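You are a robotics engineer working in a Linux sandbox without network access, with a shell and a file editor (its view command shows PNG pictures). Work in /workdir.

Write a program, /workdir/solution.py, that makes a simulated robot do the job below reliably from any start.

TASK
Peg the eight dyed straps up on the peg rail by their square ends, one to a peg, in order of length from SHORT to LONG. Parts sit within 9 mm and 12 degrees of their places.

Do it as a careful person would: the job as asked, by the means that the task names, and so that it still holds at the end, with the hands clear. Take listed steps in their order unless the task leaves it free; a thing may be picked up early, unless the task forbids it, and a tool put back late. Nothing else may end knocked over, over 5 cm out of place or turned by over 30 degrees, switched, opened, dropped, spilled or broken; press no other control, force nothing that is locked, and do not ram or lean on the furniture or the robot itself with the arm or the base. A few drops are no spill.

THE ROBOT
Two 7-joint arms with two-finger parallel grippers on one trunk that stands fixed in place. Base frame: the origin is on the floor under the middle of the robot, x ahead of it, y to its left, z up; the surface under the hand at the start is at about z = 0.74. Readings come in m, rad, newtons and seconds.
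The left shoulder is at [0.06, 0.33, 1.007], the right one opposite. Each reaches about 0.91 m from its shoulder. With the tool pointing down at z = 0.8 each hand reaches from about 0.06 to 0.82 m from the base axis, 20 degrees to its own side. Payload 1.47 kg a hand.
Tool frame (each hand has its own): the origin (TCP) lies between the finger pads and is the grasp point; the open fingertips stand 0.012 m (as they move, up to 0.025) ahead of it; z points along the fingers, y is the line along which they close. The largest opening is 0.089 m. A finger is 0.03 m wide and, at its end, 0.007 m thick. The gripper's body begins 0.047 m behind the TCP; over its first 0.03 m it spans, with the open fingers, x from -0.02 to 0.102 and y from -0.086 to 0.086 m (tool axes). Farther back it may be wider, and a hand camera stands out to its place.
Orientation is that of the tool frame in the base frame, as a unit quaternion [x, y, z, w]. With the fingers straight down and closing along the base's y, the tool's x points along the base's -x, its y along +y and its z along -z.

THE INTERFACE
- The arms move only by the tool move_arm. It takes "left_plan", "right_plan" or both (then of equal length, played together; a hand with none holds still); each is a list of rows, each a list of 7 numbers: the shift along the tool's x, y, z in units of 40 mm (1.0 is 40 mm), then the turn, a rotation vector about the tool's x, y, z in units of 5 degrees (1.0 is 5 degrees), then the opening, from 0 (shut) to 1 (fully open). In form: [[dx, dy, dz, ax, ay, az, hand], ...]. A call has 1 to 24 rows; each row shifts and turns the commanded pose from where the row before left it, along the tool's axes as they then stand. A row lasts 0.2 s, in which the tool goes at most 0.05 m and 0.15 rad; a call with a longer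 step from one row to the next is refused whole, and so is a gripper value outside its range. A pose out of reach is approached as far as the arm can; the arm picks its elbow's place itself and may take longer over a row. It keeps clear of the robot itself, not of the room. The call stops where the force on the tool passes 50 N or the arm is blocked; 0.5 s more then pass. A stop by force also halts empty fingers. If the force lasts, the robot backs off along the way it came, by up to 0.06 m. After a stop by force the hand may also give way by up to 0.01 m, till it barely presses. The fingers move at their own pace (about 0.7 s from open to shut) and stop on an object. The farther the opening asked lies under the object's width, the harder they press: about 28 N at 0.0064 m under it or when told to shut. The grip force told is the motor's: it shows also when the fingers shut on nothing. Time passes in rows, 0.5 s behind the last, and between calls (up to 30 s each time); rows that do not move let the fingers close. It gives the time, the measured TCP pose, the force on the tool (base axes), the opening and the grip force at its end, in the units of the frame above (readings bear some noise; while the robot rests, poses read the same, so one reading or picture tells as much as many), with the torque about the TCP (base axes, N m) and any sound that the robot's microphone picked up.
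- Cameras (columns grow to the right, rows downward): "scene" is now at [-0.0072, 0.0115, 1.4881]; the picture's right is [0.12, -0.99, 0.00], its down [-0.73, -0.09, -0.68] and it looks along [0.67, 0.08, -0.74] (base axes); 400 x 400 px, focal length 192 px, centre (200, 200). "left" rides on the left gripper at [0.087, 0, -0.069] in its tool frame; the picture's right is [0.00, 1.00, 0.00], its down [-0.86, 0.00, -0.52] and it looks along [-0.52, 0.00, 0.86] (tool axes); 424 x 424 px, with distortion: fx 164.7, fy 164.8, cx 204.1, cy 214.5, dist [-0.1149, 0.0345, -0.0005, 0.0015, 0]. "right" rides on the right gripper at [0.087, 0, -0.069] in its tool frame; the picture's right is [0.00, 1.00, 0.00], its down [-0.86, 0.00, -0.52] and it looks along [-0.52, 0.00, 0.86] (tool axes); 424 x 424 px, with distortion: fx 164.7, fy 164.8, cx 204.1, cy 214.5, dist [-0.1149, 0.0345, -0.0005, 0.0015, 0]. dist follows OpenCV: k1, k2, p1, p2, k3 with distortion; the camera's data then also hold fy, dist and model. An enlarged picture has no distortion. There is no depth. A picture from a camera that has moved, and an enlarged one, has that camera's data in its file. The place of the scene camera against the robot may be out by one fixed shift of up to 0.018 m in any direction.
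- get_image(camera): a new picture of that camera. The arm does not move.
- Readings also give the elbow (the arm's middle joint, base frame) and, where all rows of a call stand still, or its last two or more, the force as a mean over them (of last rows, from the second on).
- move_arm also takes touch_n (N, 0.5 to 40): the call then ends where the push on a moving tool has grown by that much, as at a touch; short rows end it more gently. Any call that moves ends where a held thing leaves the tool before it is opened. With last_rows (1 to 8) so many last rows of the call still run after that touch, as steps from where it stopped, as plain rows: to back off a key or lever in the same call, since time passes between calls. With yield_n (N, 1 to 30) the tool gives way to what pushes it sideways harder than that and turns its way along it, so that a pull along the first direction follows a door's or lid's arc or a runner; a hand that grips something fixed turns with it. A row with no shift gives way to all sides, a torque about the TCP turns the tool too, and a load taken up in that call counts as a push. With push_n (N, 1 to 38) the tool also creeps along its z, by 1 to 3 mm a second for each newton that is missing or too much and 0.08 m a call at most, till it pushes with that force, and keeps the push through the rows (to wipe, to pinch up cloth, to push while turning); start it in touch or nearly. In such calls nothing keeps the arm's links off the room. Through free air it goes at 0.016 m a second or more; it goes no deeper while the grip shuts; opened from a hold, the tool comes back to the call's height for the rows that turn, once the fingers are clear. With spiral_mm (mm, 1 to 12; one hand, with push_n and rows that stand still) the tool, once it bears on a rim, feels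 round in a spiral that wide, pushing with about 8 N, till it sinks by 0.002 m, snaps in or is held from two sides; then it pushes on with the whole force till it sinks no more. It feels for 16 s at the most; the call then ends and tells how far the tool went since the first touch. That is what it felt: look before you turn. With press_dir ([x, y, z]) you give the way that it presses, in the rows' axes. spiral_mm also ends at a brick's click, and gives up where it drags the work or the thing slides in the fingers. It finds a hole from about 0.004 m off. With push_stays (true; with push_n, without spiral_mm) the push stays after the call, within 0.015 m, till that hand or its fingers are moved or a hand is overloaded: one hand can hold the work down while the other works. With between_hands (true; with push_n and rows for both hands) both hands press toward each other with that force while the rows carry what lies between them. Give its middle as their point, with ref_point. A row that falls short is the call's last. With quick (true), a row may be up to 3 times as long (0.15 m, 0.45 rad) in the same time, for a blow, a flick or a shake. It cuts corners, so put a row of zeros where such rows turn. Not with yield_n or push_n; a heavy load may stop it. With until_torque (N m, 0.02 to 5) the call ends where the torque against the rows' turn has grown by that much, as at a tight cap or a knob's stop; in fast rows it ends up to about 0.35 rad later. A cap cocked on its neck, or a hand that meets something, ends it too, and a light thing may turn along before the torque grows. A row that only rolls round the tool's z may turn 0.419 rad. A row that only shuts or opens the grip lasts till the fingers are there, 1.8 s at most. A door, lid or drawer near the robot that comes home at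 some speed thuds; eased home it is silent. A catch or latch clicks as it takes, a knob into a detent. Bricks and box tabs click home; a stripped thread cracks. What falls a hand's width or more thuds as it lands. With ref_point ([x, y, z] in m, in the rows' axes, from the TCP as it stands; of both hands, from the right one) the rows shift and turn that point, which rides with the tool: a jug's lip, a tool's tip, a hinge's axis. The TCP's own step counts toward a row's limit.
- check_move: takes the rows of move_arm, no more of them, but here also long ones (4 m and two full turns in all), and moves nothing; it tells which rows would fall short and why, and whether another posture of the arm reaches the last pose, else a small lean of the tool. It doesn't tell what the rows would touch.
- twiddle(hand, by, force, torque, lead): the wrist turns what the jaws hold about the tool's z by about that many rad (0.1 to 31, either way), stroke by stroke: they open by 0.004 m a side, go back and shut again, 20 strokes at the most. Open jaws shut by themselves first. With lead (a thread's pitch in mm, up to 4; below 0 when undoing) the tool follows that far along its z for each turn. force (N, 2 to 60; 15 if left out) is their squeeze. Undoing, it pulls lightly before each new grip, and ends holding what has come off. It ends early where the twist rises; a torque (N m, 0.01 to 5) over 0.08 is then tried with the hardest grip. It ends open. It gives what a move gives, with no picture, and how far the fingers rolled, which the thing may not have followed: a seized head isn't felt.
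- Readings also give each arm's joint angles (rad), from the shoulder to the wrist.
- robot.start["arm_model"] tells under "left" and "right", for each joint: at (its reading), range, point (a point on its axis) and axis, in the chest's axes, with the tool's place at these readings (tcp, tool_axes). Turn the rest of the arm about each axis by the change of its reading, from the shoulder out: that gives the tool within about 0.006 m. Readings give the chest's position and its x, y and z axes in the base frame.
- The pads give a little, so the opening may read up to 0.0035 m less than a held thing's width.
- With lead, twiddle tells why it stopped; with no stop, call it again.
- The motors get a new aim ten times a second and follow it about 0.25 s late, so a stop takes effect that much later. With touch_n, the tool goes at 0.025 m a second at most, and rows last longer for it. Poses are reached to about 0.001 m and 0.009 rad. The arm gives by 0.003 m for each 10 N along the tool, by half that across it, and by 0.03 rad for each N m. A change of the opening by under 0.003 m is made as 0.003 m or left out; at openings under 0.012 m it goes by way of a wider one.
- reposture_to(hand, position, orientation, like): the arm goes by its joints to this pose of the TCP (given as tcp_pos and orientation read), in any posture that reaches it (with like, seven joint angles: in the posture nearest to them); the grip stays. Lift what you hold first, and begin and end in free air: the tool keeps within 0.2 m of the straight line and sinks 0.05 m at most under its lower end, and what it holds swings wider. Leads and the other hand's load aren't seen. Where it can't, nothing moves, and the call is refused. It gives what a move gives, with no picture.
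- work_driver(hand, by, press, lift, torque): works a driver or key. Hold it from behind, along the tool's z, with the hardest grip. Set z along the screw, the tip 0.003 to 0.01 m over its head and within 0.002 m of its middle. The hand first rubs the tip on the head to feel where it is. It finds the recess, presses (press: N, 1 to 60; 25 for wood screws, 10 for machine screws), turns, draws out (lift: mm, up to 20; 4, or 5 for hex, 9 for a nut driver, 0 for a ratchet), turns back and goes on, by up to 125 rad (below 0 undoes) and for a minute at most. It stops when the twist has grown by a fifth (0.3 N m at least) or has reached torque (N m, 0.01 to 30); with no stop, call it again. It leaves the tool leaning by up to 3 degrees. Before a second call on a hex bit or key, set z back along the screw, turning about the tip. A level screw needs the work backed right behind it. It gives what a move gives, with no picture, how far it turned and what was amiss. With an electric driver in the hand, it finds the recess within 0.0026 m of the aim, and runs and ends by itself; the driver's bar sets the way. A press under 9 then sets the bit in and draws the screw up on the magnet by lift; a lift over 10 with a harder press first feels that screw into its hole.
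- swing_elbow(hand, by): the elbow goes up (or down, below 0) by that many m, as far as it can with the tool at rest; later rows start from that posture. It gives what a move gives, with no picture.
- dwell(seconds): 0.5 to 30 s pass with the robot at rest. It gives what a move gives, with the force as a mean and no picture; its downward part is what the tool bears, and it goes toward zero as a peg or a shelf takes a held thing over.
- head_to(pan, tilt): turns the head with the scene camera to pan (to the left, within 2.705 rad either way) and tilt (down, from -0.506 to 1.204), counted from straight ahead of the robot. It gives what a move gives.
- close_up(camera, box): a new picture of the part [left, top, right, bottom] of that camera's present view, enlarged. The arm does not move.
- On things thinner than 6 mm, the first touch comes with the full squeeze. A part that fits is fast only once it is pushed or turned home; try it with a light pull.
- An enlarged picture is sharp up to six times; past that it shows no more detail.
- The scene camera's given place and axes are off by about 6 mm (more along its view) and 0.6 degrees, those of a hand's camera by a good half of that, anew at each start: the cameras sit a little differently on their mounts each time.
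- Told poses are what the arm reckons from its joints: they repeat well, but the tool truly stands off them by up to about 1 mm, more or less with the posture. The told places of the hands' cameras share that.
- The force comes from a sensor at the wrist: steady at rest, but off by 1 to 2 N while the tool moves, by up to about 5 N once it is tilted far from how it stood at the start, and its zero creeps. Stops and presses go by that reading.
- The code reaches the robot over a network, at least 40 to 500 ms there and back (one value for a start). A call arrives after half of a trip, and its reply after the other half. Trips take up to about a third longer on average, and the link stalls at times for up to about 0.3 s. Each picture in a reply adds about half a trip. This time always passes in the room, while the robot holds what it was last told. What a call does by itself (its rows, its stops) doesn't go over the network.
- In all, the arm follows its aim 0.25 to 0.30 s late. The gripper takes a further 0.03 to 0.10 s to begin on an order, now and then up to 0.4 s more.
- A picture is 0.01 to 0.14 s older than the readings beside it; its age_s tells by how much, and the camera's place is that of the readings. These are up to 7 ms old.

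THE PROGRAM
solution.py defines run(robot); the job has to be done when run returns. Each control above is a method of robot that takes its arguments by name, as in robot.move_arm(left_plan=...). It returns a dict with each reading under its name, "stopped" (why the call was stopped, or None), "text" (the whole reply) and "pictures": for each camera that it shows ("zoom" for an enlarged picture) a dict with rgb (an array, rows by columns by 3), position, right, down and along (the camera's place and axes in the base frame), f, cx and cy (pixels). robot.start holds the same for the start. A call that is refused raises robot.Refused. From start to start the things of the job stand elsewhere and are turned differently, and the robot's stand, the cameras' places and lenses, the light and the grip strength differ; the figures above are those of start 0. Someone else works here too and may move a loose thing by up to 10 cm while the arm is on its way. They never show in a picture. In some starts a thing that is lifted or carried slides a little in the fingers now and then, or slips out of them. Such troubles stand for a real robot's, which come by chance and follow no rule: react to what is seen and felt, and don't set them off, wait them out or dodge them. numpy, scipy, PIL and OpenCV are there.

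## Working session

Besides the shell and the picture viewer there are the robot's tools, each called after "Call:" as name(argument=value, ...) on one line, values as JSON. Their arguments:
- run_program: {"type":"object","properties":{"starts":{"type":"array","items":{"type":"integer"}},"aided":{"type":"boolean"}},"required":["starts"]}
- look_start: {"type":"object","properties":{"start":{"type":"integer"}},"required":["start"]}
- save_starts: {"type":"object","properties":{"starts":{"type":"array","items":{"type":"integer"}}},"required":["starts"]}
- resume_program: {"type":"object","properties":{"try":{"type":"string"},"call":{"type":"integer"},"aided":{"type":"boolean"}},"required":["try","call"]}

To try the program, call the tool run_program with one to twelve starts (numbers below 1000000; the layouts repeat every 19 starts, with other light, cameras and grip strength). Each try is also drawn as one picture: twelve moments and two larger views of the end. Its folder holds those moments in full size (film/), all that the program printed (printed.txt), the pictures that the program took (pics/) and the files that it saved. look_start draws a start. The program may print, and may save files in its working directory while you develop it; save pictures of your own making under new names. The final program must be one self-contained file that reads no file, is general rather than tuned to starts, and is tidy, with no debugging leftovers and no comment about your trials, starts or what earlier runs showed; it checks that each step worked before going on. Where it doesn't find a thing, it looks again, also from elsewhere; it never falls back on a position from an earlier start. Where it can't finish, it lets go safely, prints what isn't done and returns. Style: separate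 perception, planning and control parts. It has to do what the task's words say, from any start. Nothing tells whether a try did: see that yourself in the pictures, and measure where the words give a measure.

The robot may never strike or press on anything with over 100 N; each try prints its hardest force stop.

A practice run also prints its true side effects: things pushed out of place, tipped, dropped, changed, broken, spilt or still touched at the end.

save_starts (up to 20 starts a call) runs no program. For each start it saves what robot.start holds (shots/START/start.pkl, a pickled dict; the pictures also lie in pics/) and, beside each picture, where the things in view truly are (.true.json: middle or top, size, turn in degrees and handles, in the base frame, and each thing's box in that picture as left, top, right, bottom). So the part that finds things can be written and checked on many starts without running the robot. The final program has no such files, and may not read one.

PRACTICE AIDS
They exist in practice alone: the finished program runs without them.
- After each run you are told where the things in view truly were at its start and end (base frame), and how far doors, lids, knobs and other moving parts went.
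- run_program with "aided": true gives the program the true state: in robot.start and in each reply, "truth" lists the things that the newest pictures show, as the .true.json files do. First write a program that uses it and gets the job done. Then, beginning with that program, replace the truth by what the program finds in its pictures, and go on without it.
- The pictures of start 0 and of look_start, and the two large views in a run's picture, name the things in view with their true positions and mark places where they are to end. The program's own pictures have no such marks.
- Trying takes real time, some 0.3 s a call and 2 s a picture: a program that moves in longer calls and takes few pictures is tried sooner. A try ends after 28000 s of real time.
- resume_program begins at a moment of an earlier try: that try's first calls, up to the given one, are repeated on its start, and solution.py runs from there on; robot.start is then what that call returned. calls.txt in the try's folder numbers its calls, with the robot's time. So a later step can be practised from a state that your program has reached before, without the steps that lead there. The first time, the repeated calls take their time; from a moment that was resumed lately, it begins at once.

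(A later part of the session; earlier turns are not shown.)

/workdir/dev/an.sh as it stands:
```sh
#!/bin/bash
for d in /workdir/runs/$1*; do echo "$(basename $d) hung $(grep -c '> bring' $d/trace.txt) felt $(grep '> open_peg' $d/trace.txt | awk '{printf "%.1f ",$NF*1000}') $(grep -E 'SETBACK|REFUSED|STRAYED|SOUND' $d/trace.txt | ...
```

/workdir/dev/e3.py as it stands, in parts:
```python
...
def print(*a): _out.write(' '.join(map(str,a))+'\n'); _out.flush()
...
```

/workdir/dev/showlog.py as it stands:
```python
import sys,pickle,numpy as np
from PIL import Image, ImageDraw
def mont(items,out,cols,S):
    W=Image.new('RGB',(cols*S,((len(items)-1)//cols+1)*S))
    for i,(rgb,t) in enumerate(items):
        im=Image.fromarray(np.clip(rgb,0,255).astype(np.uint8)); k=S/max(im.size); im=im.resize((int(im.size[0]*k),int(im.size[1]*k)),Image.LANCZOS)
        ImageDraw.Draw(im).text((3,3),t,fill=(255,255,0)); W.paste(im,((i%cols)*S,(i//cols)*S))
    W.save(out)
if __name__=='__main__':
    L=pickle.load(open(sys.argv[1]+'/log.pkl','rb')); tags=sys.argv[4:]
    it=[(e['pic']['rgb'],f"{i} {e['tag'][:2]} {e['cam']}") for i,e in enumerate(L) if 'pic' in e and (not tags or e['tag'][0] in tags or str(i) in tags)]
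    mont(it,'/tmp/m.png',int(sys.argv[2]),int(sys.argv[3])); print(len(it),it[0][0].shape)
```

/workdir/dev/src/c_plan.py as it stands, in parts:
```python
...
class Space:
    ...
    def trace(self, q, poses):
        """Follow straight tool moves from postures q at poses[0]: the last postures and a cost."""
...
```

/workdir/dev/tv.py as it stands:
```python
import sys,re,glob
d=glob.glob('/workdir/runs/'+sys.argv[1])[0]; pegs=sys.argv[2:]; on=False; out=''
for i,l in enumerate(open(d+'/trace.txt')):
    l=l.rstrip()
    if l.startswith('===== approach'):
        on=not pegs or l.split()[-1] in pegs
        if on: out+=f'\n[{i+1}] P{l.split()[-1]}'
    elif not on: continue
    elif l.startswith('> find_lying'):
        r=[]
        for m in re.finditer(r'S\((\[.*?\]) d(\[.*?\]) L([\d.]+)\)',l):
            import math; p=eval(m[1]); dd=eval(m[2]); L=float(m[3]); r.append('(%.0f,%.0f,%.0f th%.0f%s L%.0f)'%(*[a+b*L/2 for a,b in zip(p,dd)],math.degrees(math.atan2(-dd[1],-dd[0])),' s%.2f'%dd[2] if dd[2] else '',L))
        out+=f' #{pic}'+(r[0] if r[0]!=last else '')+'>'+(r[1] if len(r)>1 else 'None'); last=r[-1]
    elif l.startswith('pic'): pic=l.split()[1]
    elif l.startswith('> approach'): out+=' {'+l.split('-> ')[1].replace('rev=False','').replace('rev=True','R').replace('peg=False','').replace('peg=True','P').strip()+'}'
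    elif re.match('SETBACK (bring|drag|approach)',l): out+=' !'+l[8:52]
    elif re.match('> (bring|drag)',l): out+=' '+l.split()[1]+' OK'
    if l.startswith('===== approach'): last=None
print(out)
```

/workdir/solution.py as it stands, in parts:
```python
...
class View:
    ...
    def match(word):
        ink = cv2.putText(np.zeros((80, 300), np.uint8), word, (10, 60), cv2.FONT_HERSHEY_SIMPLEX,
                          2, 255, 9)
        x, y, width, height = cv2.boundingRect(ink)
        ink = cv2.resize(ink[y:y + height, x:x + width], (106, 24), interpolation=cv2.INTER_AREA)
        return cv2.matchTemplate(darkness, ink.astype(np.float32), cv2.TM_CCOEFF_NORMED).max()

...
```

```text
truly, parts that move: seventh rail peg jaw turns from 0 (shut) to 27 (open) degrees: -0 at the start, -0 to 21.8 on the way, 5.4 at the end; eighth rail peg jaw turns from 0 (shut) to 27 (open) degrees: -0 at the start, -0 to 17.5 on the way, 4.8 at the end; sixth rail peg jaw turns from 0 (shut) to 27 (open) degrees: -0 at the start, -0 to 20.8 on the way, 5.3 at the end; second rail peg jaw turns from 0 (shut) to 27 (open) degrees: -0 at the start, -0 to 17.8 on the way, 4.7 at the end; third rail peg jaw turns from 0 (shut) to 27 (open) degrees: -0 at the start, -0 to 21.5 on the way, 5.3 at the end; first rail peg jaw turns from 0 (shut) to 27 (open) degrees: -0 at the start, -0 to 17.7 on the way, 4.9 at the end; fifth rail peg jaw turns from 0 (shut) to 27 (open) degrees: -0 at the start, -0 to 21 on the way, 5.3 at the end; fourth rail peg jaw turns from 0 (shut) to 27 (open) degrees: -0 at the start, -0 to 18 on the way, 5 at the end
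All straps hang in their pegs, from SHORT to LONG.

start 19000: the program ran to its end; ended at 486 s after 344 calls; force stops 0; side effects: none; picture: runs/035_start19000/film.png
truly, at the start (base frame, m): black dyed short strap middle [0.577, -0.024, 0.759], turned -97.0 degrees; brown dyed short strap middle [0.604, 0.183, 0.759], turned -97.0 degrees; black dyed short strap middle [0.564, -0.127, 0.759], turned -97.0 degrees; beige dyed short strap middle [0.591, 0.079, 0.759], turned -97.0 degrees; brown dyed short strap middle [0.61, 0.234, 0.759], turned -97.0 degrees; black dyed short strap middle [0.571, -0.075, 0.759], turned -97.0 degrees; red dyed short strap middle [0.597, 0.131, 0.759], turned -97.0 degrees; black dyed short strap middle [0.584, 0.028, 0.759], turned -97.0 degrees; eighth rail peg jaw middle [0.725, -0.16, 1.022], turned to -0.0 degrees (shut 0.0, open 27.0); seventh rail peg jaw middle [0.725, -0.1, 1.022], turned to -0.0 degrees (shut 0.0, open 27.0); second rail peg jaw middle [0.725, 0.2, 1.022], turned to -0.0 degrees (shut 0.0, open 27.0); first rail peg jaw middle [0.725, 0.26, 1.022], turned to -0.0 degrees (shut 0.0, open 27.0); third rail peg jaw middle [0.725, 0.14, 1.022], turned to -0.0 degrees (shut 0.0, open 27.0); sixth rail peg jaw middle [0.725, -0.04, 1.022], turned to -0.0 degrees (shut 0.0, open 27.0); fourth rail peg jaw middle [0.725, 0.08, 1.022], turned to -0.0 degrees (shut 0.0, open 27.0)
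truly, at the end (base frame, m): black dyed short strap middle [0.729, 0.261, 0.957], turned -90.0 degrees; brown dyed short strap middle [0.729, 0.199, 0.947], turned -90.0 degrees; black dyed short strap middle [0.729, 0.139, 0.942], turned -90.0 degrees; beige dyed short strap middle [0.729, 0.078, 0.933], turned -90.0 degrees; brown dyed short strap middle [0.729, 0.021, 0.927], turned -90.0 degrees; black dyed short strap middle [0.729, -0.04, 0.92], turned -90.0 degrees; red dyed short strap middle [0.729, -0.1, 0.912], turned -90.0 degrees; black dyed short strap middle [0.729, -0.159, 0.905], turned -90.0 degrees; first rail peg jaw middle [0.725, 0.26, 1.022], turned to 5.2 degrees (shut 0.0, open 27.0); second rail peg jaw middle [0.725, 0.2, 1.022], turned to 5.0 degrees (shut 0.0, open 27.0); eighth rail peg jaw middle [0.725, -0.16, 1.022], turned to 5.0 degrees (shut 0.0, open 27.0)
truly, parts that move: eighth rail peg jaw turns from 0 (shut) to 27 (open) degrees: -0 at the start, -0 to 18.7 on the way, 5 at the end; seventh rail peg jaw turns from 0 (shut) to 27 (open) degrees: -0 at the start, -0 to 18.4 on the way, 4.9 at the end; second rail peg jaw turns from 0 (shut) to 27 (open) degrees: -0 at the start, -0 to 19.8 on the way, 5 at the end; first rail peg jaw turns from 0 (shut) to 27 (open) degrees: -0 at the start, -0 to 18.8 on the way, 5.2 at the end; third rail peg jaw turns from 0 (shut) to 27 (open) degrees: -0 at the start, -0 to 17.5 on the way, 4.8 at the end; sixth rail peg jaw turns from 0 (shut) to 27 (open) degrees: -0 at the start, -0 to 19.7 on the way, 5.1 at the end; fourth rail peg jaw turns from 0 (shut) to 27 (open) degrees: -0 at the start, -0 to 17.6 on the way, 4.9 at the end; fifth rail peg jaw turns from 0 (shut) to 27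 (open) degrees: -0 at the start, -0 to 19.2 on the way, 5.1 at the end
All straps hang in their pegs, from SHORT to LONG.

start 19025: the program ran to its end; ended at 531 s after 345 calls; force stops 0; side effects: none; picture: runs/035_start19025/film.png
truly, at the start (base frame, m): black dyed short strap middle [0.431, -0.03, 0.759], turned -101.0 degrees; brown dyed short strap middle [0.471, 0.174, 0.759], turned -101.0 degrees; black dyed short strap middle [0.41, -0.132, 0.759], turned -101.0 degrees; beige dyed short strap middle [0.451, 0.072, 0.759], turned -101.0 degrees; brown dyed short strap middle [0.481, 0.225, 0.759], turned -101.0 degrees; black dyed short strap middle [0.42, -0.081, 0.759], turned -101.0 degrees; red dyed short strap middle [0.461, 0.123, 0.759], turned -101.0 degrees; black dyed short strap middle [0.441, 0.021, 0.759], turned -101.0 degrees; second rail peg jaw middle [0.625, 0.2, 1.022], turned to -0.0 degrees (shut 0.0, open 27.0); first rail peg jaw middle [0.625, 0.26, 1.022], turned to -0.0 degrees (shut 0.0, open 27.0); third rail peg jaw middle [0.625, 0.14, 1.022], turned to -0.0 degrees (shut 0.0, open 27.0); eighth rail peg jaw middle [0.625, -0.16, 1.022], turned to -0.0 degrees (shut 0.0, open 27.0); seventh rail peg jaw middle [0.625, -0.1, 1.022], turned to -0.0 degrees (shut 0.0, open 27.0); fourth rail peg jaw middle [0.625, 0.08, 1.022], turned to -0.0 degrees (shut 0.0, open 27.0); sixth rail peg jaw middle [0.625, -0.04, 1.022], turned to -0.0 degrees (shut 0.0, open 27.0); fifth rail peg jaw middle [0.625, 0.02, 1.022], turned to -0.0 degrees (shut 0.0, open 27.0)
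truly, at the end (base frame, m): black dyed short strap middle [0.629, 0.26, 0.958], turned -90.0 degrees; brown dyed short strap middle [0.629, 0.2, 0.95], turned -90.0 degrees; black dyed short strap middle [0.629, 0.14, 0.942], turned -90.0 degrees; beige dyed short strap middle [0.629, 0.081, 0.935], turned -90.0 degrees; brown dyed short strap middle [0.629, 0.021, 0.926], turned -90.0 degrees; black dyed short strap middle [0.629, -0.04, 0.917], turned -90.0 degrees; red dyed short strap middle [0.629, -0.1, 0.91], turned -90.0 degrees; black dyed short strap middle [0.629, -0.16, 0.902], turned -90.0 degrees; first rail peg jaw middle [0.625, 0.26, 1.022], turned to 5.3 degrees (shut 0.0, open 27.0); second rail peg jaw middle [0.625, 0.2, 1.022], turned to 5.2 degrees (shut 0.0, open 27.0); eighth rail peg jaw middle [0.625, -0.16, 1.022], turned to 5.4 degrees (shut 0.0, open 27.0); third rail peg jaw middle [0.625, 0.14, 1.022], turned to 5.0 degrees (shut 0.0, open 27.0); seventh rail peg jaw middle [0.625, -0.1, 1.022], turned to 4.7 degrees (shut 0.0, open 27.0); fourth rail peg jaw middle [0.625, 0.08, 1.022], turned to 5.2 degrees (shut 0.0, open 27.0); sixth rail peg jaw middle [0.625, -0.04, 1.022], turned to 4.9 degrees (shut 0.0, open 27.0); fifth rail peg jaw middle [0.625, 0.02, 1.022], turned to 5.4 degrees (shut 0.0, open 27.0)
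truly, parts that move: second rail peg jaw turns from 0 (shut) to 27 (open) degrees: -0 at the start, -0 to 20.7 on the way, 5.2 at the end; first rail peg jaw turns from 0 (shut) to 27 (open) degrees: -0 at the start, -0 to 22 on the way, 5.3 at the end; third rail peg jaw turns from 0 (shut) to 27 (open) degrees: -0 at the start, -0 to 19.7 on the way, 5 at the end; eighth rail peg jaw turns from 0 (shut) to 27 (open) degrees: -0 at the start, -0 to 22 on the way, 5.4 at the end; seventh rail peg jaw turns from 0 (shut) to 27 (open) degrees: -0 at the start, -0 to 17 on the way, 4.7 at the end; fourth rail peg jaw turns from 0 (shut) to 27 (open) degrees: -0 at the start, -0 to 20 on the way, 5.2 at the end; sixth rail peg jaw turns from 0 (shut) to 27 (open) degrees: -0 at the start, -0 to 17.6 on the way, 4.9 at the end; fifth rail peg jaw turns from 0 (shut) to 27 (open) degrees: -0 at the start, -0 to 21.1 on the way, 5.4 at the end
All straps hang in their pegs, from SHORT to LONG.

start 19047: the program ran to its end; ended at 457 s after 353 calls; force stops 0; side effects: none; picture: runs/035_start19047/film.png
truly, at the start (base frame, m): black dyed short strap middle [0.523, -0.028, 0.759], turned -86.0 degrees; brown dyed short strap middle [0.506, 0.179, 0.759], turned -86.0 degrees; black dyed short strap middle [0.531, -0.132, 0.759], turned -86.0 degrees; beige dyed short strap middle [0.514, 0.075, 0.759], turned -86.0 degrees; brown dyed short strap middle [0.502, 0.231, 0.759], turned -86.0 degrees; black dyed short strap middle [0.527, -0.08, 0.759], turned -86.0 degrees; red dyed short strap middle [0.51, 0.127, 0.759], turned -86.0 degrees; black dyed short strap middle [0.519, 0.023, 0.759], turned -86.0 degrees; seventh rail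 peg jaw middle [0.675, -0.1, 1.022], turned to -0.0 degrees (shut 0.0, open 27.0); eighth rail peg jaw middle [0.675, -0.16, 1.022], turned to -0.0 degrees (shut 0.0, open 27.0); sixth rail peg jaw middle [0.675, -0.04, 1.022], turned to -0.0 degrees (shut 0.0, open 27.0); fifth rail peg jaw middle [0.675, 0.02, 1.022], turned to -0.0 degrees (shut 0.0, open 27.0); second rail peg jaw middle [0.675, 0.2, 1.022], turned to -0.0 degrees (shut 0.0, open 27.0); first rail peg jaw middle [0.675, 0.26, 1.022], turned to -0.0 degrees (shut 0.0, open 27.0); third rail peg jaw middle [0.675, 0.14, 1.022], turned to -0.0 degrees (shut 0.0, open 27.0); fourth rail peg jaw middle [0.675, 0.08, 1.022], turned to -0.0 degrees (shut 0.0, open 27.0)
truly, at the end (base frame, m): black dyed short strap middle [0.679, 0.26, 0.959], turned -90.0 degrees; brown dyed short strap middle [0.679, 0.199, 0.951], turned -90.0 degrees; black dyed short strap middle [0.679, 0.139, 0.943], turned -90.0 degrees; beige dyed short strap middle [0.679, 0.08, 0.937], turned -90.0 degrees; brown dyed short strap middle [0.679, 0.019, 0.929], turned -90.0 degrees; black dyed short strap middle [0.679, -0.04, 0.919], turned -90.0 degrees; red dyed short strap middle [0.679, -0.1, 0.909], turned -90.0 degrees; black dyed short strap middle [0.679, -0.159, 0.904], turned -90.0 degrees; first rail peg jaw middle [0.675, 0.26, 1.022], turned to 4.9 degrees (shut 0.0, open 27.0); second rail peg jaw middle [0.675, 0.2, 1.022], turned to 5.2 degrees (shut 0.0, open 27.0); eighth rail peg jaw middle [0.675, -0.16, 1.022], turned to 5.3 degrees (shut 0.0, open 27.0); third rail peg jaw middle [0.675, 0.14, 1.022], turned to 4.8 degrees (shut 0.0, open 27.0); seventh rail peg jaw middle [0.675, -0.1, 1.022], turned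 to 4.8 degrees (shut 0.0, open 27.0); fourth rail peg jaw middle [0.674, 0.08, 1.023], turned to 6.5 degrees (shut 0.0, open 27.0)
truly, parts that move: seventh rail peg jaw turns from 0 (shut) to 27 (open) degrees: -0 at the start, -0 to 17.6 on the way, 4.8 at the end; eighth rail peg jaw turns from 0 (shut) to 27 (open) degrees: -0 at the start, -0 to 21.6 on the way, 5.3 at the end; sixth rail peg jaw turns from 0 (shut) to 27 (open) degrees: -0 at the start, -0 to 19.8 on the way, 5.1 at the end; fifth rail peg jaw turns from 0 (shut) to 27 (open) degrees: -0 at the start, -0 to 15.8 on the way, 4.8 at the end; second rail peg jaw turns from 0 (shut) to 27 (open) degrees: -0 at the start, -0 to 21.2 on the way, 5.2 at the end; first rail peg jaw turns from 0 (shut) to 27 (open) degrees: -0 at the start, -0 to 18.8 on the way, 4.9 at the end; third rail peg jaw turns from 0 (shut) to 27 (open) degrees: -0 at the start, -0 to 17.7 on the way, 4.8 at the end; fourth rail peg jaw turns from 0 (shut) to 27 (open) degrees: -0 at the start, -0 to 21.5 on the way, 6.5 at the end
All straps hang in their pegs, from SHORT to LONG.

start 19060: the program ran to its end; ended at 456 s after 339 calls; force stops 0; side effects: none; picture: runs/035_start19060/film.png
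truly, at the start (base frame, m): black dyed short strap middle [0.629, -0.064, 0.759], turned -88.0 degrees; brown dyed short strap middle [0.621, 0.144, 0.759], turned -88.0 degrees; black dyed short strap middle [0.634, -0.168, 0.759], turned -88.0 degrees; beige dyed short strap middle [0.625, 0.04, 0.759], turned -88.0 degrees; brown dyed short strap middle [0.619, 0.196, 0.759], turned -88.0 degrees; black dyed short strap middle [0.631, -0.116, 0.759], turned -88.0 degrees; red dyed short strap middle [0.623, 0.092, 0.759], turned -88.0 degrees; black dyed short strap middle [0.627, -0.012, 0.759], turned -88.0 degrees; second rail peg jaw middle [0.675, 0.15, 1.022], turned to -0.0 degrees (shut 0.0, open 27.0); first rail peg jaw middle [0.675, 0.21, 1.022], turned to -0.0 degrees (shut 0.0, open 27.0); third rail peg jaw middle [0.675, 0.09, 1.022], turned to -0.0 degrees (shut 0.0, open 27.0); fourth rail peg jaw middle [0.675, 0.03, 1.022], turned to -0.0 degrees (shut 0.0, open 27.0); seventh rail peg jaw middle [0.675, -0.15, 1.022], turned to -0.0 degrees (shut 0.0, open 27.0); eighth rail peg jaw middle [0.675, -0.21, 1.022], turned to -0.0 degrees (shut 0.0, open 27.0); sixth rail peg jaw middle [0.675, -0.09, 1.022], turned to -0.0 degrees (shut 0.0, open 27.0); fifth rail peg jaw middle [0.675, -0.03, 1.022], turned to -0.0 degrees (shut 0.0, open 27.0)
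truly, at the end (base frame, m): black dyed short strap middle [0.679, 0.21, 0.957], turned -90.0 degrees; brown dyed short strap middle [0.679, 0.149, 0.948], turned -90.0 degrees; black dyed short strap middle [0.679, 0.089, 0.942], turned -90.0 degrees; beige dyed short strap middle [0.679, 0.029, 0.934], turned -90.0 degrees; brown dyed short strap middle [0.679, -0.031, 0.928], turned -90.0 degrees; black dyed short strap middle [0.679, -0.089, 0.915], turned -90.0 degrees; red dyed short strap middle [0.679, -0.149, 0.912], turned -90.0 degrees; black dyed short strap middle [0.679, -0.21, 0.903], turned -90.0 degrees; first rail peg jaw middle [0.675, 0.21, 1.022], turned to 5.1 degrees (shut 0.0, open 27.0); eighth rail peg jaw middle [0.675, -0.21, 1.022], turned to 4.9 degrees (shut 0.0, open 27.0); second rail peg jaw middle [0.675, 0.15, 1.022], turned to 4.8 degrees (shut 0.0, open 27.0); seventh rail peg jaw middle [0.675, -0.15, 1.022], turned to 5.4 degrees (shut 0.0, open 27.0); third rail peg jaw middle [0.675, 0.09, 1.022], turned to 5.1 degrees (shut 0.0, open 27.0); sixth rail peg jaw middle [0.675, -0.09, 1.022], turned to 5.5 degrees (shut 0.0, open 27.0)
truly, parts that move: second rail peg jaw turns from 0 (shut) to 27 (open) degrees: -0 at the start, -0 to 18.1 on the way, 4.8 at the end; first rail peg jaw turns from 0 (shut) to 27 (open) degrees: -0 at the start, -0 to 20.2 on the way, 5.1 at the end; third rail peg jaw turns from 0 (shut) to 27 (open) degrees: -0 at the start, -0 to 19.1 on the way, 5.1 at the end; fourth rail peg jaw turns from 0 (shut) to 27 (open) degrees: -0 at the start, -0 to 20 on the way, 5.2 at the end; seventh rail peg jaw turns from 0 (shut) to 27 (open) degrees: -0 at the start, -0 to 22.1 on the way, 5.4 at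 the end; eighth rail peg jaw turns from 0 (shut) to 27 (open) degrees: -0 at the start, -0 to 18.8 on the way, 4.9 at the end; sixth rail peg jaw turns from 0 (shut) to 27 (open) degrees: -0 at the start, -0 to 21.9 on the way, 5.5 at the end; fifth rail peg jaw turns from 0 (shut) to 27 (open) degrees: -0 at the start, -0 to 17 on the way, 4.9 at the end
All straps hang in their pegs, from SHORT to LONG.

start 6668: the program ran to its end; ended at 488 s after 350 calls; force stops 0; side effects: none; picture: runs/035_start6668/film.png
truly, at the start (base frame, m): black dyed short strap middle [0.358, -0.125, 0.759], turned -95.0 degrees; brown dyed short strap middle [0.378, 0.083, 0.759], turned -95.0 degrees; black dyed short strap middle [0.348, -0.228, 0.759], turned -95.0 degrees; beige dyed short strap middle [0.368, -0.021, 0.759], turned -95.0 degrees; brown dyed short strap middle [0.382, 0.134, 0.759], turned -95.0 degrees; black dyed short strap middle [0.353, -0.176, 0.759], turned -95.0 degrees; red dyed short strap middle [0.373, 0.031, 0.759], turned -95.0 degrees; black dyed short strap middle [0.363, -0.073, 0.759], turned -95.0 degrees; second rail peg jaw middle [0.575, 0.1, 1.022], turned to -0.0 degrees (shut 0.0, open 27.0); third rail peg jaw middle [0.575, 0.04, 1.022], turned to -0.0 degrees (shut 0.0, open 27.0); first rail peg jaw middle [0.575, 0.16, 1.022], turned to -0.0 degrees (shut 0.0, open 27.0); fourth rail peg jaw middle [0.575, -0.02, 1.022], turned to -0.0 degrees (shut 0.0, open 27.0); fifth rail peg jaw middle [0.575, -0.08, 1.022], turned to -0.0 degrees (shut 0.0, open 27.0); seventh rail peg jaw middle [0.575, -0.2, 1.022], turned to -0.0 degrees (shut 0.0, open 27.0); sixth rail peg jaw middle [0.575, -0.14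, 1.022], turned to -0.0 degrees (shut 0.0, open 27.0); eighth rail peg jaw middle [0.575, -0.26, 1.022], turned to -0.0 degrees (shut 0.0, open 27.0)
truly, at the end (base frame, m): black dyed short strap middle [0.579, 0.16, 0.957], turned -90.0 degrees; brown dyed short strap middle [0.579, 0.099, 0.95], turned -90.0 degrees; black dyed short strap middle [0.579, 0.04, 0.943], turned -90.0 degrees; beige dyed short strap middle [0.579, -0.02, 0.935], turned -90.0 degrees; brown dyed short strap middle [0.579, -0.082, 0.924], turned -90.0 degrees; black dyed short strap middle [0.579, -0.142, 0.92], turned -90.0 degrees; red dyed short strap middle [0.579, -0.201, 0.911], turned -90.0 degrees; black dyed short strap middle [0.579, -0.261, 0.905], turned -90.0 degrees; eighth rail peg jaw middle [0.575, -0.26, 1.022], turned to 4.9 degrees (shut 0.0, open 27.0); seventh rail peg jaw middle [0.575, -0.2, 1.022], turned to 5.1 degrees (shut 0.0, open 27.0); first rail peg jaw middle [0.575, 0.16, 1.022], turned to 5.2 degrees (shut 0.0, open 27.0); sixth rail peg jaw middle [0.575, -0.14, 1.022], turned to 5.1 degrees (shut 0.0, open 27.0); second rail peg jaw middle [0.575, 0.1, 1.022], turned to 4.8 degrees (shut 0.0, open 27.0); fifth rail peg jaw middle [0.574, -0.08, 1.023], turned to 6.5 degrees (shut 0.0, open 27.0); third rail peg jaw middle [0.575, 0.04, 1.022], turned to 5.0 degrees (shut 0.0, open 27.0); fourth rail peg jaw middle [0.575, -0.02, 1.022], turned to 5.0 degrees (shut 0.0, open 27.0)
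truly, parts that move: second rail peg jaw turns from 0 (shut) to 27 (open) degrees: -0 at the start, -0 to 17.8 on the way, 4.8 at the end; third rail peg jaw turns from 0 (shut) to 27 (open) degrees: -0 at the start, -0 to 18.7 on the way, 5 at the end; first rail peg jaw turns from 0 (shut) to 27 (open) degrees: -0 at the start, -0 to 21 on the way, 5.2 at the end; fourth rail peg jaw turns from 0 (shut) to 27 (open) degrees: -0 at the start, -0 to 16.8 on the way, 5 at the end; fifth rail peg jaw turns from 0 (shut) to 27 (open) degrees: -0 at the start, -0 to 21.5 on the way, 6.5 at the end; seventh rail peg jaw turns from 0 (shut) to 27 (open) degrees: -0 at the start, -0 to 20.2 on the way, 5.1 at the end; sixth rail peg jaw turns from 0 (shut) to 27 (open) degrees: -0 at the start, -0 to 19.9 on the way, 5.1 at the end; eighth rail peg jaw turns from 0 (shut) to 27 (open) degrees: -0 at the start, -0 to 18.6 on the way, 4.9 at the end
All straps hang in their pegs, from SHORT to LONG.
```

```bash
cd /workdir; dev/an.sh 035 | cut -c1-150; d=runs/035_start532261; n=$(grep -n 'SETBACK open_peg' $d/trace.txt | head -1 | cut -d: -f1); sed -n "$((n-8)),$((n+4))p" $d/trace.txt | cut -c1-260; echo ...; n=$(grep -n 'SETBACK bring the strap is not seen in its' $d/trace.txt | head -1 | cut -d: -f1); sed -n "$((n-28)),$((n+22))p" $d/trace.txt | cut -c1-200
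```

```text
035_start133250 hung 8 felt 0.6 1.6 1.9 2.5 3.1 3.8 4.0 4.5  
035_start19000 hung 8 felt -1.5 0.4 -0.4 -0.4 -1.4 -1.7 -2.0 -2.0  
035_start19025 hung 8 felt -0.3 -0.2 0.0 0.1 0.6 0.4 0.8 1.0  
035_start19047 hung 8 felt -0.0 -0.1 0.3 0.2 0.3 1.0 1.5 1.5  
035_start19060 hung 8 felt -1.6 -1.6 -2.0 -1.8 -2.5 -2.4 -2.1 -2.2  
035_start266251 hung 8 felt 0.2 0.5 0.5 1.6 1.0 2.3 2.2 2.4  
035_start399258 hung 8 felt 1.8 1.9 2.0 0.6 0.4 0.2 -0.2 -1.2 -1.7  SETBACK bring the peg does not hold the strap;
035_start532261 hung 7 felt 1.8 2.2 3.0 3.3 4.3 5.1 5.3 6.4  SETBACK open_peg the peg's tail was not felt;SETBACK bring the peg's tail was not felt;SE
035_start665262 hung 9 felt 1.9 2.7 2.9 3.6 2.4 2.5 2.6 2.5  SETBACK bring the strap slipped from the fingers;
035_start6668 hung 8 felt 1.6 1.2 0.6 0.3 1.4 -0.3 -0.9 -1.7  REFUSED reposture_to was refused: it found no way there; nothing moved {'hand': 'left', 
035_start798265 hung 8 felt -0.8 -0.4 1.2 0.8 1.6 1.2 1.6 1.9  SETBACK bring the strap slipped from the fingers;SETBACK bring no room for the hand at 
035_start931264 hung 8 felt -2.1 -1.4 -0.7 -0.3 0.4 1.1 1.4 1.9  
t449.2 repo l [0.6629, 0.0246, 1.1571] F [0.5, 0.1, -0.3] w 0.0 dq 0.04 
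t451.7 repo l [0.6841, -0.1829, 1.0919] F [1.1, 0.3, -0.8] w 0.0 dq 0.05 
t453.1 move r [0.7255, -0.2072, 0.8862] F [0.2, 0.0, 0.3] w 0.0187  
pic 45 see_held right
> find_held [0.7255, -0.2072, 0.8862] S([738.7, -207.3, 986.5] d[-0.004, 0.0, -1.0] L213.3) -> S([738.7, -207.3, 986.5] d[-0.004, 0.0, -1.0] L213.3)
t455.0 move r [0.7566, -0.2075, 0.886] F [-0.2, -0.1, 0.2] w 0.0187  
t457.3 move l [0.7341, -0.1989, 1.0696] F [1.0, 0.6, -0.7] w 0.0  
t459.7 move l [0.7498, -0.1997, 1.0696] F [0.5, -0.3, -0.1] w 0.0  
SETBACK open_peg the peg's tail was not felt
t460.8 move l [0.7346, -0.1992, 1.0689] F [1.0, 0.1, -0.6] w 0.0  
t463.1 move l [0.6842, -0.1831, 1.0917] F [1.5, 0.4, -0.9] w 0.0  
t464.1 move r [0.7566, -0.2075, 0.8861] F [0.0, -0.1, 0.4] w 0.0187  
t465.6 move r [0.7261, -0.2074, 0.8859] F [0.1, 0.1, 0.2] w 0.0187  
...
t600.7 move l [0.32, 0.3031, 1.1499] F [0.7, 0.0, 0.7] w 0.0  
t603.1 repo l [0.518, 0.1776, 1.1774] F [0.4, 0.5, -0.1] w 0.0 dq 0.00 
t604.8 repo l [0.6555, 0.0067, 1.1554] F [0.8, 0.1, -0.3] w 0.0 dq 0.04 
t607.3 repo l [0.685, -0.1821, 1.0922] F [1.3, 0.0, -0.4] w 0.0 dq 0.03 
t608.6 move r [0.7148, -0.2067, 0.8855] F [0.0, -0.1, 0.2] w 0.0187  
pic 57 see_held right
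> find_held [0.7148, -0.2067, 0.8855] S([738.5, -206.9, 985.7] d[-0.084, 0.0, -0.996] L212.9) -> S([738.5, -206.9, 985.7] d[-0.084, 0.0, -0.996] L212.9)
t610.6 move r [0.7458, -0.2075, 0.8857] F [-0.1, 0.1, 0.5] w 0.0187  
t612.9 move l [0.7347, -0.1997, 1.07] F [1.2, 0.3, -0.3] w 0.0  
t615.6 move l [0.7495, -0.1998, 1.0694] F [1.1, 0.0, -0.2] w 0.0  stopped in row 8 (left hand): the force on the tool changed by as much as was asked; the commanded pose now lies on the row's line, as
t617.0 move l [0.7619, -0.2009, 1.0712] F [-8.8, 4.4, 0.5] w 0.0  
> open_peg left [0.7344, -0.1991, 1.0694] -> 0.0064
t617.9 move r [0.7492, -0.2074, 0.8864] F [-0.1, -0.1, 0.2] w 0.0187  
t619.7 move r [0.7517, -0.2075, 0.9136] F [-0.1, -0.1, 0.1] w 0.0187  
t620.8 move r [0.7609, -0.2081, 0.9119] F [0.3, -0.3, 0.9] w 0.0187  
t622.3 move l [0.7342, -0.1997, 1.0697] F [1.2, 0.1, -0.5] w 0.0  
t624.7 move l [0.6837, -0.1829, 1.0918] F [1.6, 0.1, -0.3] w 0.0  
t626.8 move r [0.7634, -0.2079, 0.9113] F [2.5, 0.0, 3.1] w 0.0187  
t627.8 move r [0.7626, -0.208, 0.9112] F [3.8, -0.3, -0.2] w 0.0187  
pic 58 see_held right
> find_held [0.7626, -0.208, 0.9112] S([778.3, -208.1, 1013.0] d[-0.005, -0.001, -1.0] L212.9) -> S([778.3, -208.1, 1013.0] d[-0.005, -0.001, -1.0] L212.9)
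t629.7 move r [0.7614, -0.2078, 0.9111] F [-0.1, -0.1, 0.4] w 0.0356  
t631.5 move r [0.6981, -0.2069, 0.9267] F [-0.1, -0.2, 0.4] w 0.0356  
pic 59 hang right
> hangs S([773.8, -207.6, 1013.3] d[0.0, -0.0, -1.0] L212.9) -> False
t634.3 repo l [0.6575, 0.01, 1.1547] F [0.6, 0.2, -0.3] w 0.0 dq 0.02 
t636.0 repo l [0.5182, 0.1808, 1.1771] F [0.1, 0.6, -0.4] w 0.0 dq 0.01 
t637.7 repo l [0.3197, 0.3027, 1.1493] F [0.8, 0.2, 0.1] w 0.0 dq 0.04 
SETBACK bring the strap is not seen in its peg
===== survey _
t641.2 repo r [0.631, -0.4012, 1.0022] F [0.2, -0.4, 0.0] w 0.0356 dq 0.03 
t643.1 repo r [0.4699, -0.4418, 1.0432] F [-0.7, -0.3, -0.4] w 0.0356 dq 0.03 
t645.0 repo r [0.3194, -0.3039, 1.1505] F [-0.1, -0.1, 0.4] w 0.0356 dq 0.04 
pic 60 survey scene
> hangs S([778.2, 212.4, 1013.3] d[0.0, -0.0, -1.0] L109.9) -> True
> hangs S([777.5, 152.4, 1013.3] d[0.0, -0.0, -1.0] L125.1) -> True
> hangs S([776.9, 92.4, 1013.3] d[0.0, -0.0, -1.0] L141.1) -> True
> hangs S([776.3, 32.4, 1013.3] d[0.0, -0.0, -1.0] L155.1) -> True
> hangs S([775.7, -27.6, 1013.3] d[0.0, -0.0, -1.0] L170.4) -> True
> hangs S([775.0, -87.6, 1013.3] d[0.0, -0.0, -1.0] L186.5) -> True
> hangs S([774.4, -147.6, 1013.3] d[0.0, -0.0, -1.0] L199.9) -> True
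> hangs S([773.8, -207.6, 1013.3] d[0.0, -0.0, -1.0] L216.1) -> True
> survey -> None
cpu 43.558022214
```

```bash
cd /workdir; d=runs/035_start399258; n=$(grep -n 'SETBACK bring' $d/trace.txt | head -1 | cut -d: -f1); sed -n "$((n-42)),$((n-16))p" $d/trace.txt | cut -c1-170; echo; for s in 665262 798265; do python3 dev/tv.py "035*$s" 3 | cut -c1-250; grep -n -B3 -A2 'left the tool' runs/035_start$s/trace.txt | cut -c1-150; done
```

```text
t123.6 move l [0.7185, 0.1979, 0.9296] F [-1.8, -1.3, 0.1] w 0.0189  
pic 15 see_held left
> find_held [0.7185, 0.1979, 0.9296] S([743.3, 198.2, 985.5] d[-0.157, -0.004, -0.988] L125.5) -> S([743.3, 198.2, 985.5] d[-0.157, -0.004, -0.988] L125.5)
t125.6 move l [0.75, 0.1979, 0.9301] F [-1.3, -1.7, -0.4] w 0.0189  
t127.8 move r [0.739, 0.1901, 1.0696] F [0.4, -1.4, -0.8] w 0.0  
t130.0 move r [0.7496, 0.1907, 1.0697] F [-0.8, -1.5, -0.1] w 0.0  stopped in row 8 (right hand): the force on the tool changed by as much as was asked; the commanded pos
t131.3 move r [0.762, 0.1912, 1.0714] F [-9.3, -4.9, 0.9] w 0.0  
> open_peg right [0.739, 0.1898, 1.0691] -> 0.0019
t132.2 move l [0.7515, 0.1977, 0.9306] F [-1.6, -1.5, -0.2] w 0.0189  
t134.7 move l [0.7532, 0.198, 0.957] F [-1.4, -1.4, -0.4] w 0.0189  
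t135.9 move l [0.7547, 0.198, 0.9555] F [-1.7, -1.4, -0.4] w 0.0189  stopped in row 2 (left hand): the force on the tool changed by as much as was asked; the commanded po
t137.7 move l [0.7525, 0.1979, 0.9302] F [-1.5, -1.2, -0.9] w 0.0189  
t138.6 move l [0.7489, 0.1975, 0.9309] F [-1.7, -1.2, -0.2] w 0.0189  
t140.3 move l [0.7503, 0.1983, 0.9437] F [0.7, -1.0, -1.6] w 0.0189  stopped in row 2 (left hand): the force on the tool changed by as much as was asked; the commanded po
t141.2 move l [0.7486, 0.1985, 0.931] F [-1.8, -1.3, -0.4] w 0.0189  
t142.1 move l [0.7569, 0.1978, 0.931] F [-1.7, -1.3, -0.3] w 0.0189  
t143.6 move l [0.7558, 0.1978, 0.9388] F [-2.9, -1.2, -1.0] w 0.0189  stopped in row 2 (left hand): the force on the tool changed by as much as was asked; the commanded p
t144.6 move l [0.7569, 0.1983, 0.9304] F [-1.8, -1.4, -0.6] w 0.0189  
t145.5 move l [0.7449, 0.1983, 0.9307] F [-1.5, -1.6, -0.5] w 0.0189  
t147.4 move l [0.7461, 0.1978, 0.9578] F [-1.5, -1.3, -0.6] w 0.0189  
t148.7 move l [0.7555, 0.198, 0.9541] F [-4.5, -1.0, -0.5] w 0.0189  
t150.2 move r [0.7313, 0.1919, 1.0721] F [0.7, -1.8, -0.7] w 0.0  
t152.4 move r [0.6809, 0.1762, 1.0953] F [0.2, -1.5, -1.1] w 0.0  
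t154.5 move l [0.7563, 0.1978, 0.9506] F [-1.6, -1.4, -0.4] w 0.0189  
t155.4 move l [0.7562, 0.1978, 0.9543] F [-1.7, -1.4, -0.3] w 0.0189  
t157.1 move l [0.7515, 0.1984, 0.93] F [-1.6, -1.3, -0.5] w 0.0189  
t158.5 move l [0.7201, 0.1978, 0.9294] F [-1.7, -1.5, -0.7] w 0.0189  


[189] P3 #23(574,74,760 th-9 L155)>(577,77,760 th-10 L154) {right 0.070 0  P} !bring the strap slipped from the fingers
[244] P3 {None} drag OK
[274] P3 #32(772,65,742 th-3 L155)>(774,65,742 th-3 L155) {right 0.117 20} bring OK
[297] P3 #33(574,74,760 th-9 L155)>(575,75,760 th-9 L155) {right 0.070 0  P} bring OK
215-t250.9 move r [0.7288, 0.081, 0.9159] F [0.9, -1.3, -0.4] w 0.0187  
216-pic 25 see_held right
217-> find_held [0.7288, 0.081, 0.9159] S([742.2, 80.8, 985.6] d[0.0, 0.001, -1.0] L154.5) -> S([742.2, 80.8, 985.6] d[0.0, 0.001, -1.0] L154.5)
218:t253.0 move r [0.7599, 0.0805, 0.9159] F [1.2, -1.1, -0.5] w 0.0  stopped in row 3 (right hand): the held thing left the tool; the commanded pose 
219-t253.9 move r [0.7597, 0.0805, 0.9158] F [1.1, -1.3, -0.5] w 0.0  
220-t255.4 move r [0.7292, 0.08, 0.9158] F [1.0, -1.7, -0.6] w 0.0  

[179] P3 #23(369,-24,760 th-5 L155)>(369,-21,760 th-5 L157) {right 0.069 0  P} !bring the strap slipped from the fingers
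[230] P3 #28(602,15,742 th33 L155)>None #29>(605,15,742 th32 L157) {left 0.117 20} !bring no room for the hand at the strap
[259] P3 {None} drag OK
[289] P3 #36(543,23,742 th30 L155)>(545,25,742 th29 L157) {left 0.117 20} !bring the left arm was stopped: stopped (lef
[322] P3 #40(366,-30,760 th11 L155)>(366,-27,760 th10 L156) {left 0.069 0  P} !bring the strap slipped from the fingers
[373] P3 {None} drag OK
[403] P3 #49(508,36,742 th134 L155)>(507,39,742 th133 L156) {left 0.069 0  P} bring OK
201-t223.9 repo l [0.4515, 0.2302, 1.1244] F [0.4, 0.2, -0.2] w 0.0 dq 0.01 
202-t226.0 repo l [0.5128, 0.1192, 1.1044] F [0.1, 0.6, -0.4] w 0.0 dq 0.00 
203-t227.8 repo l [0.4891, 0.0025, 1.0922] F [0.4, -0.1, -0.7] w 0.0 dq 0.10 
204:t229.2 move r [0.5314, -0.0205, 0.9176] F [-0.3, 0.0, -0.2] w 0.0  stopped in row 3 (right hand): the held thing left the tool; the commanded pose
205-t230.8 move r [0.5619, -0.0207, 0.917] F [-0.5, 0.0, 0.1] w 0.0  
206-t232.4 move r [0.5308, -0.0211, 0.9172] F [-0.4, -0.2, 0.0] w 0.0  
--
300-t312.4 move l [0.5029, 0.0016, 0.7926] F [0.2, 0.6, -0.7] w 0.0188  
301-t314.6 move l [0.4106, 0.0024, 0.793] F [0.3, 0.8, -0.2] w 0.0192  
302-t316.1 move l [0.4109, 0.0021, 0.8535] F [0.3, 0.5, -0.8] w 0.0192  
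303:t317.8 repo l [0.3208, -0.0202, 0.8733] F [0.3, 0.6, -0.1] w 0.0 dq 0.16 stopped (left hand): the held thing left the tool; the commanded pose is 
304:SETBACK bring the left arm was stopped: stopped (left hand): the held thing left the tool; the commanded pose is now the measured one
305-===== survey _
306-t320.7 repo l [0.4128, 0.1679, 1.0272] F [0.0, 0.6, -0.3] w 0.0 dq 0.00 
--
344-t356.4 move l [0.5308, -0.0213, 0.9178] F [0.2, 1.1, -0.6] w 0.0188  
345-pic 42 see_held left
346-> find_held [0.5308, -0.0213, 0.9178] S([544.2, -21.4, 987.0] d[0.0, 0.0, -1.0] L156.1) -> S([544.2, -21.4, 987.0] d[0.0, 0.0, -1.0] L156.1)
347:t358.7 move l [0.5626, -0.0207, 0.9178] F [-0.4, 1.1, -0.2] w 0.0  stopped in row 3 (left hand): the held thing left the tool; the commanded pose 
348-t359.7 move l [0.5625, -0.0207, 0.9178] F [-0.1, 0.8, -0.1] w 0.0  
349-t361.3 move l [0.5312, -0.0203, 0.918] F [0.7, 1.2, -0.7] w 0.0  
```

```bash
cd /workdir; cat > dev/sl2.py <<'EOF'
import glob,re,collections
cnt=collections.defaultdict(collections.Counter)
for f in sorted(glob.glob('runs/0[23]*/trace.txt')):
    peg=None; W={'l':[],'r':[]}; fault=False
    for l in open(f):
        if l.startswith('===== approach'): peg=l.split()[-1]; W={'l':[],'r':[]}; fault=False
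        if 'FAULT' in l: fault=True
        m=re.match(r't([\d.]+) (\w+) (\w) (\[.*?\]) F (\[.*?\]) w ([\d.]+)',l)
        if m and peg:
            w=float(m[6])
            if 0.017<w<0.021: W[m[3]].append((float(m[1]),w)); cnt[peg][w]+=1
            if w<0.01 and W[m[3]] and not fault:
                print(f[5:22],'P',peg,m[1],m[2],m[3],m[4],'held %.0f s'%(float(m[1])-W[m[3]][0][0]),[int(x*1e4+.5) for _,x in W[m[3]]],w,'left the' in l); W[m[3]]=[]
            if w>0.03: W[m[3]]=[]
for p in sorted(cnt): print(p,sorted(cnt[p].items()))
EOF
python3 dev/sl2.py
```

```text
033_start6668/tra P 6 2689.6 repo r [0.3736, -0.0714, 0.9173] held 16 s [187, 187, 187, 187, 187, 187, 187, 187, 187, 179] 0.0 True
033_start6668/tra P 6 2746.3 move r [0.3054, 0.0367, 0.7833] held 12 s [187, 187, 187, 187, 187, 187, 187] 0.0 True
035_start665262/t P 3 253.0 move r [0.7599, 0.0805, 0.9159] held 17 s [187, 187, 187, 187, 187, 187, 187, 187] 0.0 True
035_start798265/t P 3 229.2 move r [0.5314, -0.0205, 0.9176] held 18 s [188, 188, 188, 188, 188, 188, 188] 0.0 True
035_start798265/t P 3 317.8 repo l [0.3208, -0.0202, 0.8733] held 7 s [188, 188, 192, 192] 0.0 True
035_start798265/t P 3 358.7 move l [0.5626, -0.0207, 0.9178] held 20 s [188, 188, 188, 188, 188, 188, 188, 188] 0.0 True
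0 [(0.0187, 149), (0.0188, 57), (0.0189, 58), (0.0191, 9), (0.0192, 2)]
1 [(0.0187, 114), (0.0188, 56), (0.0189, 89)]
2 [(0.0187, 146), (0.0188, 58), (0.0189, 58)]
3 [(0.0187, 148), (0.0188, 73), (0.0189, 56), (0.0192, 2)]
4 [(0.0183, 8), (0.0187, 140), (0.0188, 57), (0.0189, 60)]
5 [(0.0187, 224), (0.0188, 55), (0.0189, 58), (0.0191, 11)]
6 [(0.0179, 1), (0.0187, 187), (0.0188, 59), (0.0189, 56), (0.0192, 2)]
7 [(0.0187, 289), (0.0188, 56), (0.0189, 57)]
```

```bash
cd /workdir; d=$(ls -d runs/034*6668); sed -n '384,462p' $d/trace.txt | cut -c1-150 | grep -v '^> hangs'
```

```text
t422.0 repo l [0.4049, 0.0955, 1.2075] F [-1.2, 1.6, 1.0] w 0.0 dq 0.02 
t423.8 repo l [0.3191, 0.3043, 1.1496] F [-1.2, -0.1, -0.3] w 0.0 dq 0.01 
t424.6 move r [0.5069, 0.0393, 0.965] F [0.1, -0.3, -0.1] w 0.0356  
t426.4 repo r [0.5037, 0.0954, 0.8725] F [0.2, 0.1, -0.4] w 0.0356 dq 0.06 
t428.1 repo r [0.4497, 0.0679, 0.82] F [0.0, -0.4, -0.4] w 0.0356 dq 0.03 
t429.9 repo r [0.3772, -0.0226, 0.8425] F [0.0, -0.1, -0.1] w 0.0356 dq 0.01 
pic 41 see_lying right
> find_lying S([446.1, -29.1, 759.5] d[-0.995, 0.096, 0.0] L154.8) -> S([446.6, -29.2, 759.5] d[-0.996, 0.092, 0.0] L155.4)
> approach 3 -> right 0.069 0 rev=False peg=True
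t431.8 move r [0.3774, -0.0233, 0.7971] F [0.0, -0.3, 0.0] w 0.0356  
t433.5 move r [0.3776, -0.0231, 0.7726] F [-0.3, -0.2, -0.1] w 0.0356  
t434.9 move r [0.3775, -0.0232, 0.7728] F [0.0, -0.3, 0.1] w 0.0187  
t436.0 move r [0.3771, -0.0234, 0.7979] F [0.2, -0.5, -0.5] w 0.0187  
t436.9 move r [0.3772, -0.0235, 0.7976] F [0.0, -0.1, -0.4] w 0.0187  
t438.6 move r [0.3773, -0.0231, 0.8582] F [-0.1, -0.5, -0.4] w 0.0187  
t440.7 repo r [0.4493, 0.0478, 0.8713] F [0.0, -0.3, -0.4] w 0.0187 dq 0.07 
t442.7 repo r [0.4806, -0.0048, 0.9194] F [0.1, 0.1, -0.3] w 0.0187 dq 0.07 
t444.0 repo r [0.5162, -0.0198, 0.9536] F [0.1, -0.1, -0.4] w 0.0187 dq 0.05 
pic 42 see_held right
> find_held [0.5162, -0.0198, 0.9536] S([529.5, -19.8, 1022.9] d[0.0, 0.0, -1.0] L155.4) -> S([529.5, -19.8, 1022.9] d[0.0, 0.0, -1.0] L155.4)
t445.5 move l [0.3195, 0.3042, 1.15] F [0.0, 0.4, 0.3] w 0.0  
t447.3 repo l [0.4513, 0.2307, 1.1235] F [-0.6, 0.4, 0.0] w 0.0 dq 0.02 
t449.1 repo l [0.5127, 0.1202, 1.103] F [-0.5, 1.3, 0.7] w 0.0 dq 0.01 
t451.1 repo l [0.4898, 0.0039, 1.0908] F [-1.4, 1.7, 0.8] w 0.0 dq 0.01 
t452.4 move r [0.5313, -0.0203, 0.916] F [0.0, 0.1, -0.2] w 0.0187  
pic 43 see_held right
> find_held [0.5313, -0.0203, 0.916] S([544.7, -20.3, 985.3] d[-0.001, 0.0, -1.0] L155.4) -> None
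t454.4 move r [0.5622, -0.02, 0.9168] F [-0.2, 0.0, -0.3] w 0.0187  
t456.0 move r [0.5314, -0.0203, 0.9165] F [0.2, -0.2, -0.4] w 0.0187  
t457.7 move r [0.5168, -0.0207, 0.9532] F [0.3, -0.1, -0.1] w 0.0187  
t459.5 repo l [0.5127, 0.119, 1.102] F [-0.5, 1.1, 0.7] w 0.0 dq 0.01 
t461.3 repo l [0.4514, 0.2305, 1.1236] F [-0.4, 0.6, 0.6] w 0.0 dq 0.02 
t463.1 repo l [0.3192, 0.3044, 1.1501] F [-0.2, -0.2, 0.1] w 0.0 dq 0.04 
t466.2 repo r [0.4882, 0.0353, 0.9052] F [0.3, -0.1, -0.3] w 0.0187 dq 0.07 
t467.8 repo r [0.4643, 0.0477, 0.8657] F [0.5, 0.0, -0.2] w 0.0187 dq 0.09 
t469.4 repo r [0.4188, 0.0254, 0.8547] F [0.1, 0.0, -0.3] w 0.0187 dq 0.02 
t470.8 repo r [0.3779, -0.0232, 0.8585] F [0.1, 0.0, -0.2] w 0.0187 dq 0.01 
t472.5 move r [0.378, -0.0235, 0.797] F [-0.1, 0.2, 0.0] w 0.0187  
===== put_down _ right _
t473.4 move r [0.3779, -0.0231, 0.7973] F [-0.1, 0.2, -0.1] w 0.0187  
t475.1 move r [0.3779, -0.023, 0.7723] F [0.3, -0.1, 0.6] w 0.0187  
t476.2 move r [0.3779, -0.0229, 0.7724] F [0.0, -0.3, 0.1] w 0.0356  
t477.3 move r [0.3774, -0.0231, 0.798] F [0.0, 0.0, 0.1] w 0.0356  
t478.6 move r [0.3774, -0.0224, 0.8427] F [-0.2, -0.1, -0.2] w 0.0356  
> put_down right -> None
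SETBACK bring the strap is not seen in the hand
===== survey _
t480.3 repo r [0.4489, 0.0793, 0.9493] F [-0.1, -0.2, 0.0] w 0.0356 dq 0.03 
t481.7 repo r [0.5223, 0.0513, 1.1078] F [0.0, -0.1, 0.1] w 0.0356 dq 0.02 
t484.4 repo r [0.5669, -0.2647, 1.2008] F [0.1, 0.1, -0.2] w 0.0356 dq 0.01 
t487.0 repo r [0.3197, -0.3045, 1.1496] F [0.3, -0.4, -0.1] w 0.0356 dq 0.04 
pic 44 survey scene
pic 45 scan_table scene
pic 46 scan_table scene
> scan_table scene -> 
     S([240.3, -205.5, 759.5] d[0.965, 0.262, 0.0] L179.1)
     S([368.4, 37.5, 759.5] d[-0.979, -0.204, 0.0] L134.5)
     S([239.8, -9.1, 759.5] d[0.996, -0.094, 0.0] L136.9)
     S([239.2, -95.7, 759.5] d[0.978, 0.211, 0.0] L167.5)
     S([240.1, 119.1, 759.5] d[0.968, 0.25, 0.0] L89.9)
pic 47 scan_table scene
pic 48 scan_table scene
pic 49 scan_table scene
pic 50 scan_table scene
pic 51 scan_table scene
pic 52 scan_table scene
> scan_table scene -> 
     S([368.3, 37.5, 759.5] d[-0.979, -0.203, 0.0] L199.4)
     S([372.8, -21.7, 759.5] d[-0.996, 0.094, 0.0] L152.8)
     S([324.7, 140.9, 759.5] d[-0.968, -0.25, 0.0] L169.4)
     S([399.0, -61.1, 759.5] d[-0.977, -0.212, 0.0] L214.6)
     S([771.9, -665.9, 741.5] d[-0.695, 0.719, 0.0] L103.8)
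     S([410.3, -158.8, 759.5] d[-0.964, -0.266, 0.0] L184.3)
> survey -> None
===== approach _ 3
```

```bash
cd /workdir; d=$(ls -d runs/034*6668); python3 dev/showlog.py $d 3 420 41 42 43 44 45 46;  sed -n '548,556p' $d/trace.txt | cut -c1-190
```

```text
6 (424, 424, 3)
t616.1 repo r [0.5173, -0.0802, 0.9468] F [0.3, 0.1, -0.3] w 0.0187 dq 0.02 
FAULT drop
t617.2 move r [0.5171, -0.08, 0.9465] F [0.1, 0.1, -0.2] w 0.0255  
t619.7 move r [0.5171, -0.08, 0.9466] F [0.1, 0.1, 0.0] w 0.0  
pic 59 see_held right
SETBACK bring the strap is not seen in the hand
===== survey _
t623.0 repo r [0.4663, -0.2326, 1.0265] F [0.6, 0.2, 0.3] w 0.0 dq 0.00 
t624.9 repo r [0.3847, -0.2129, 1.0824] F [0.1, 0.0, -0.1] w 0.0 dq 0.01 
```

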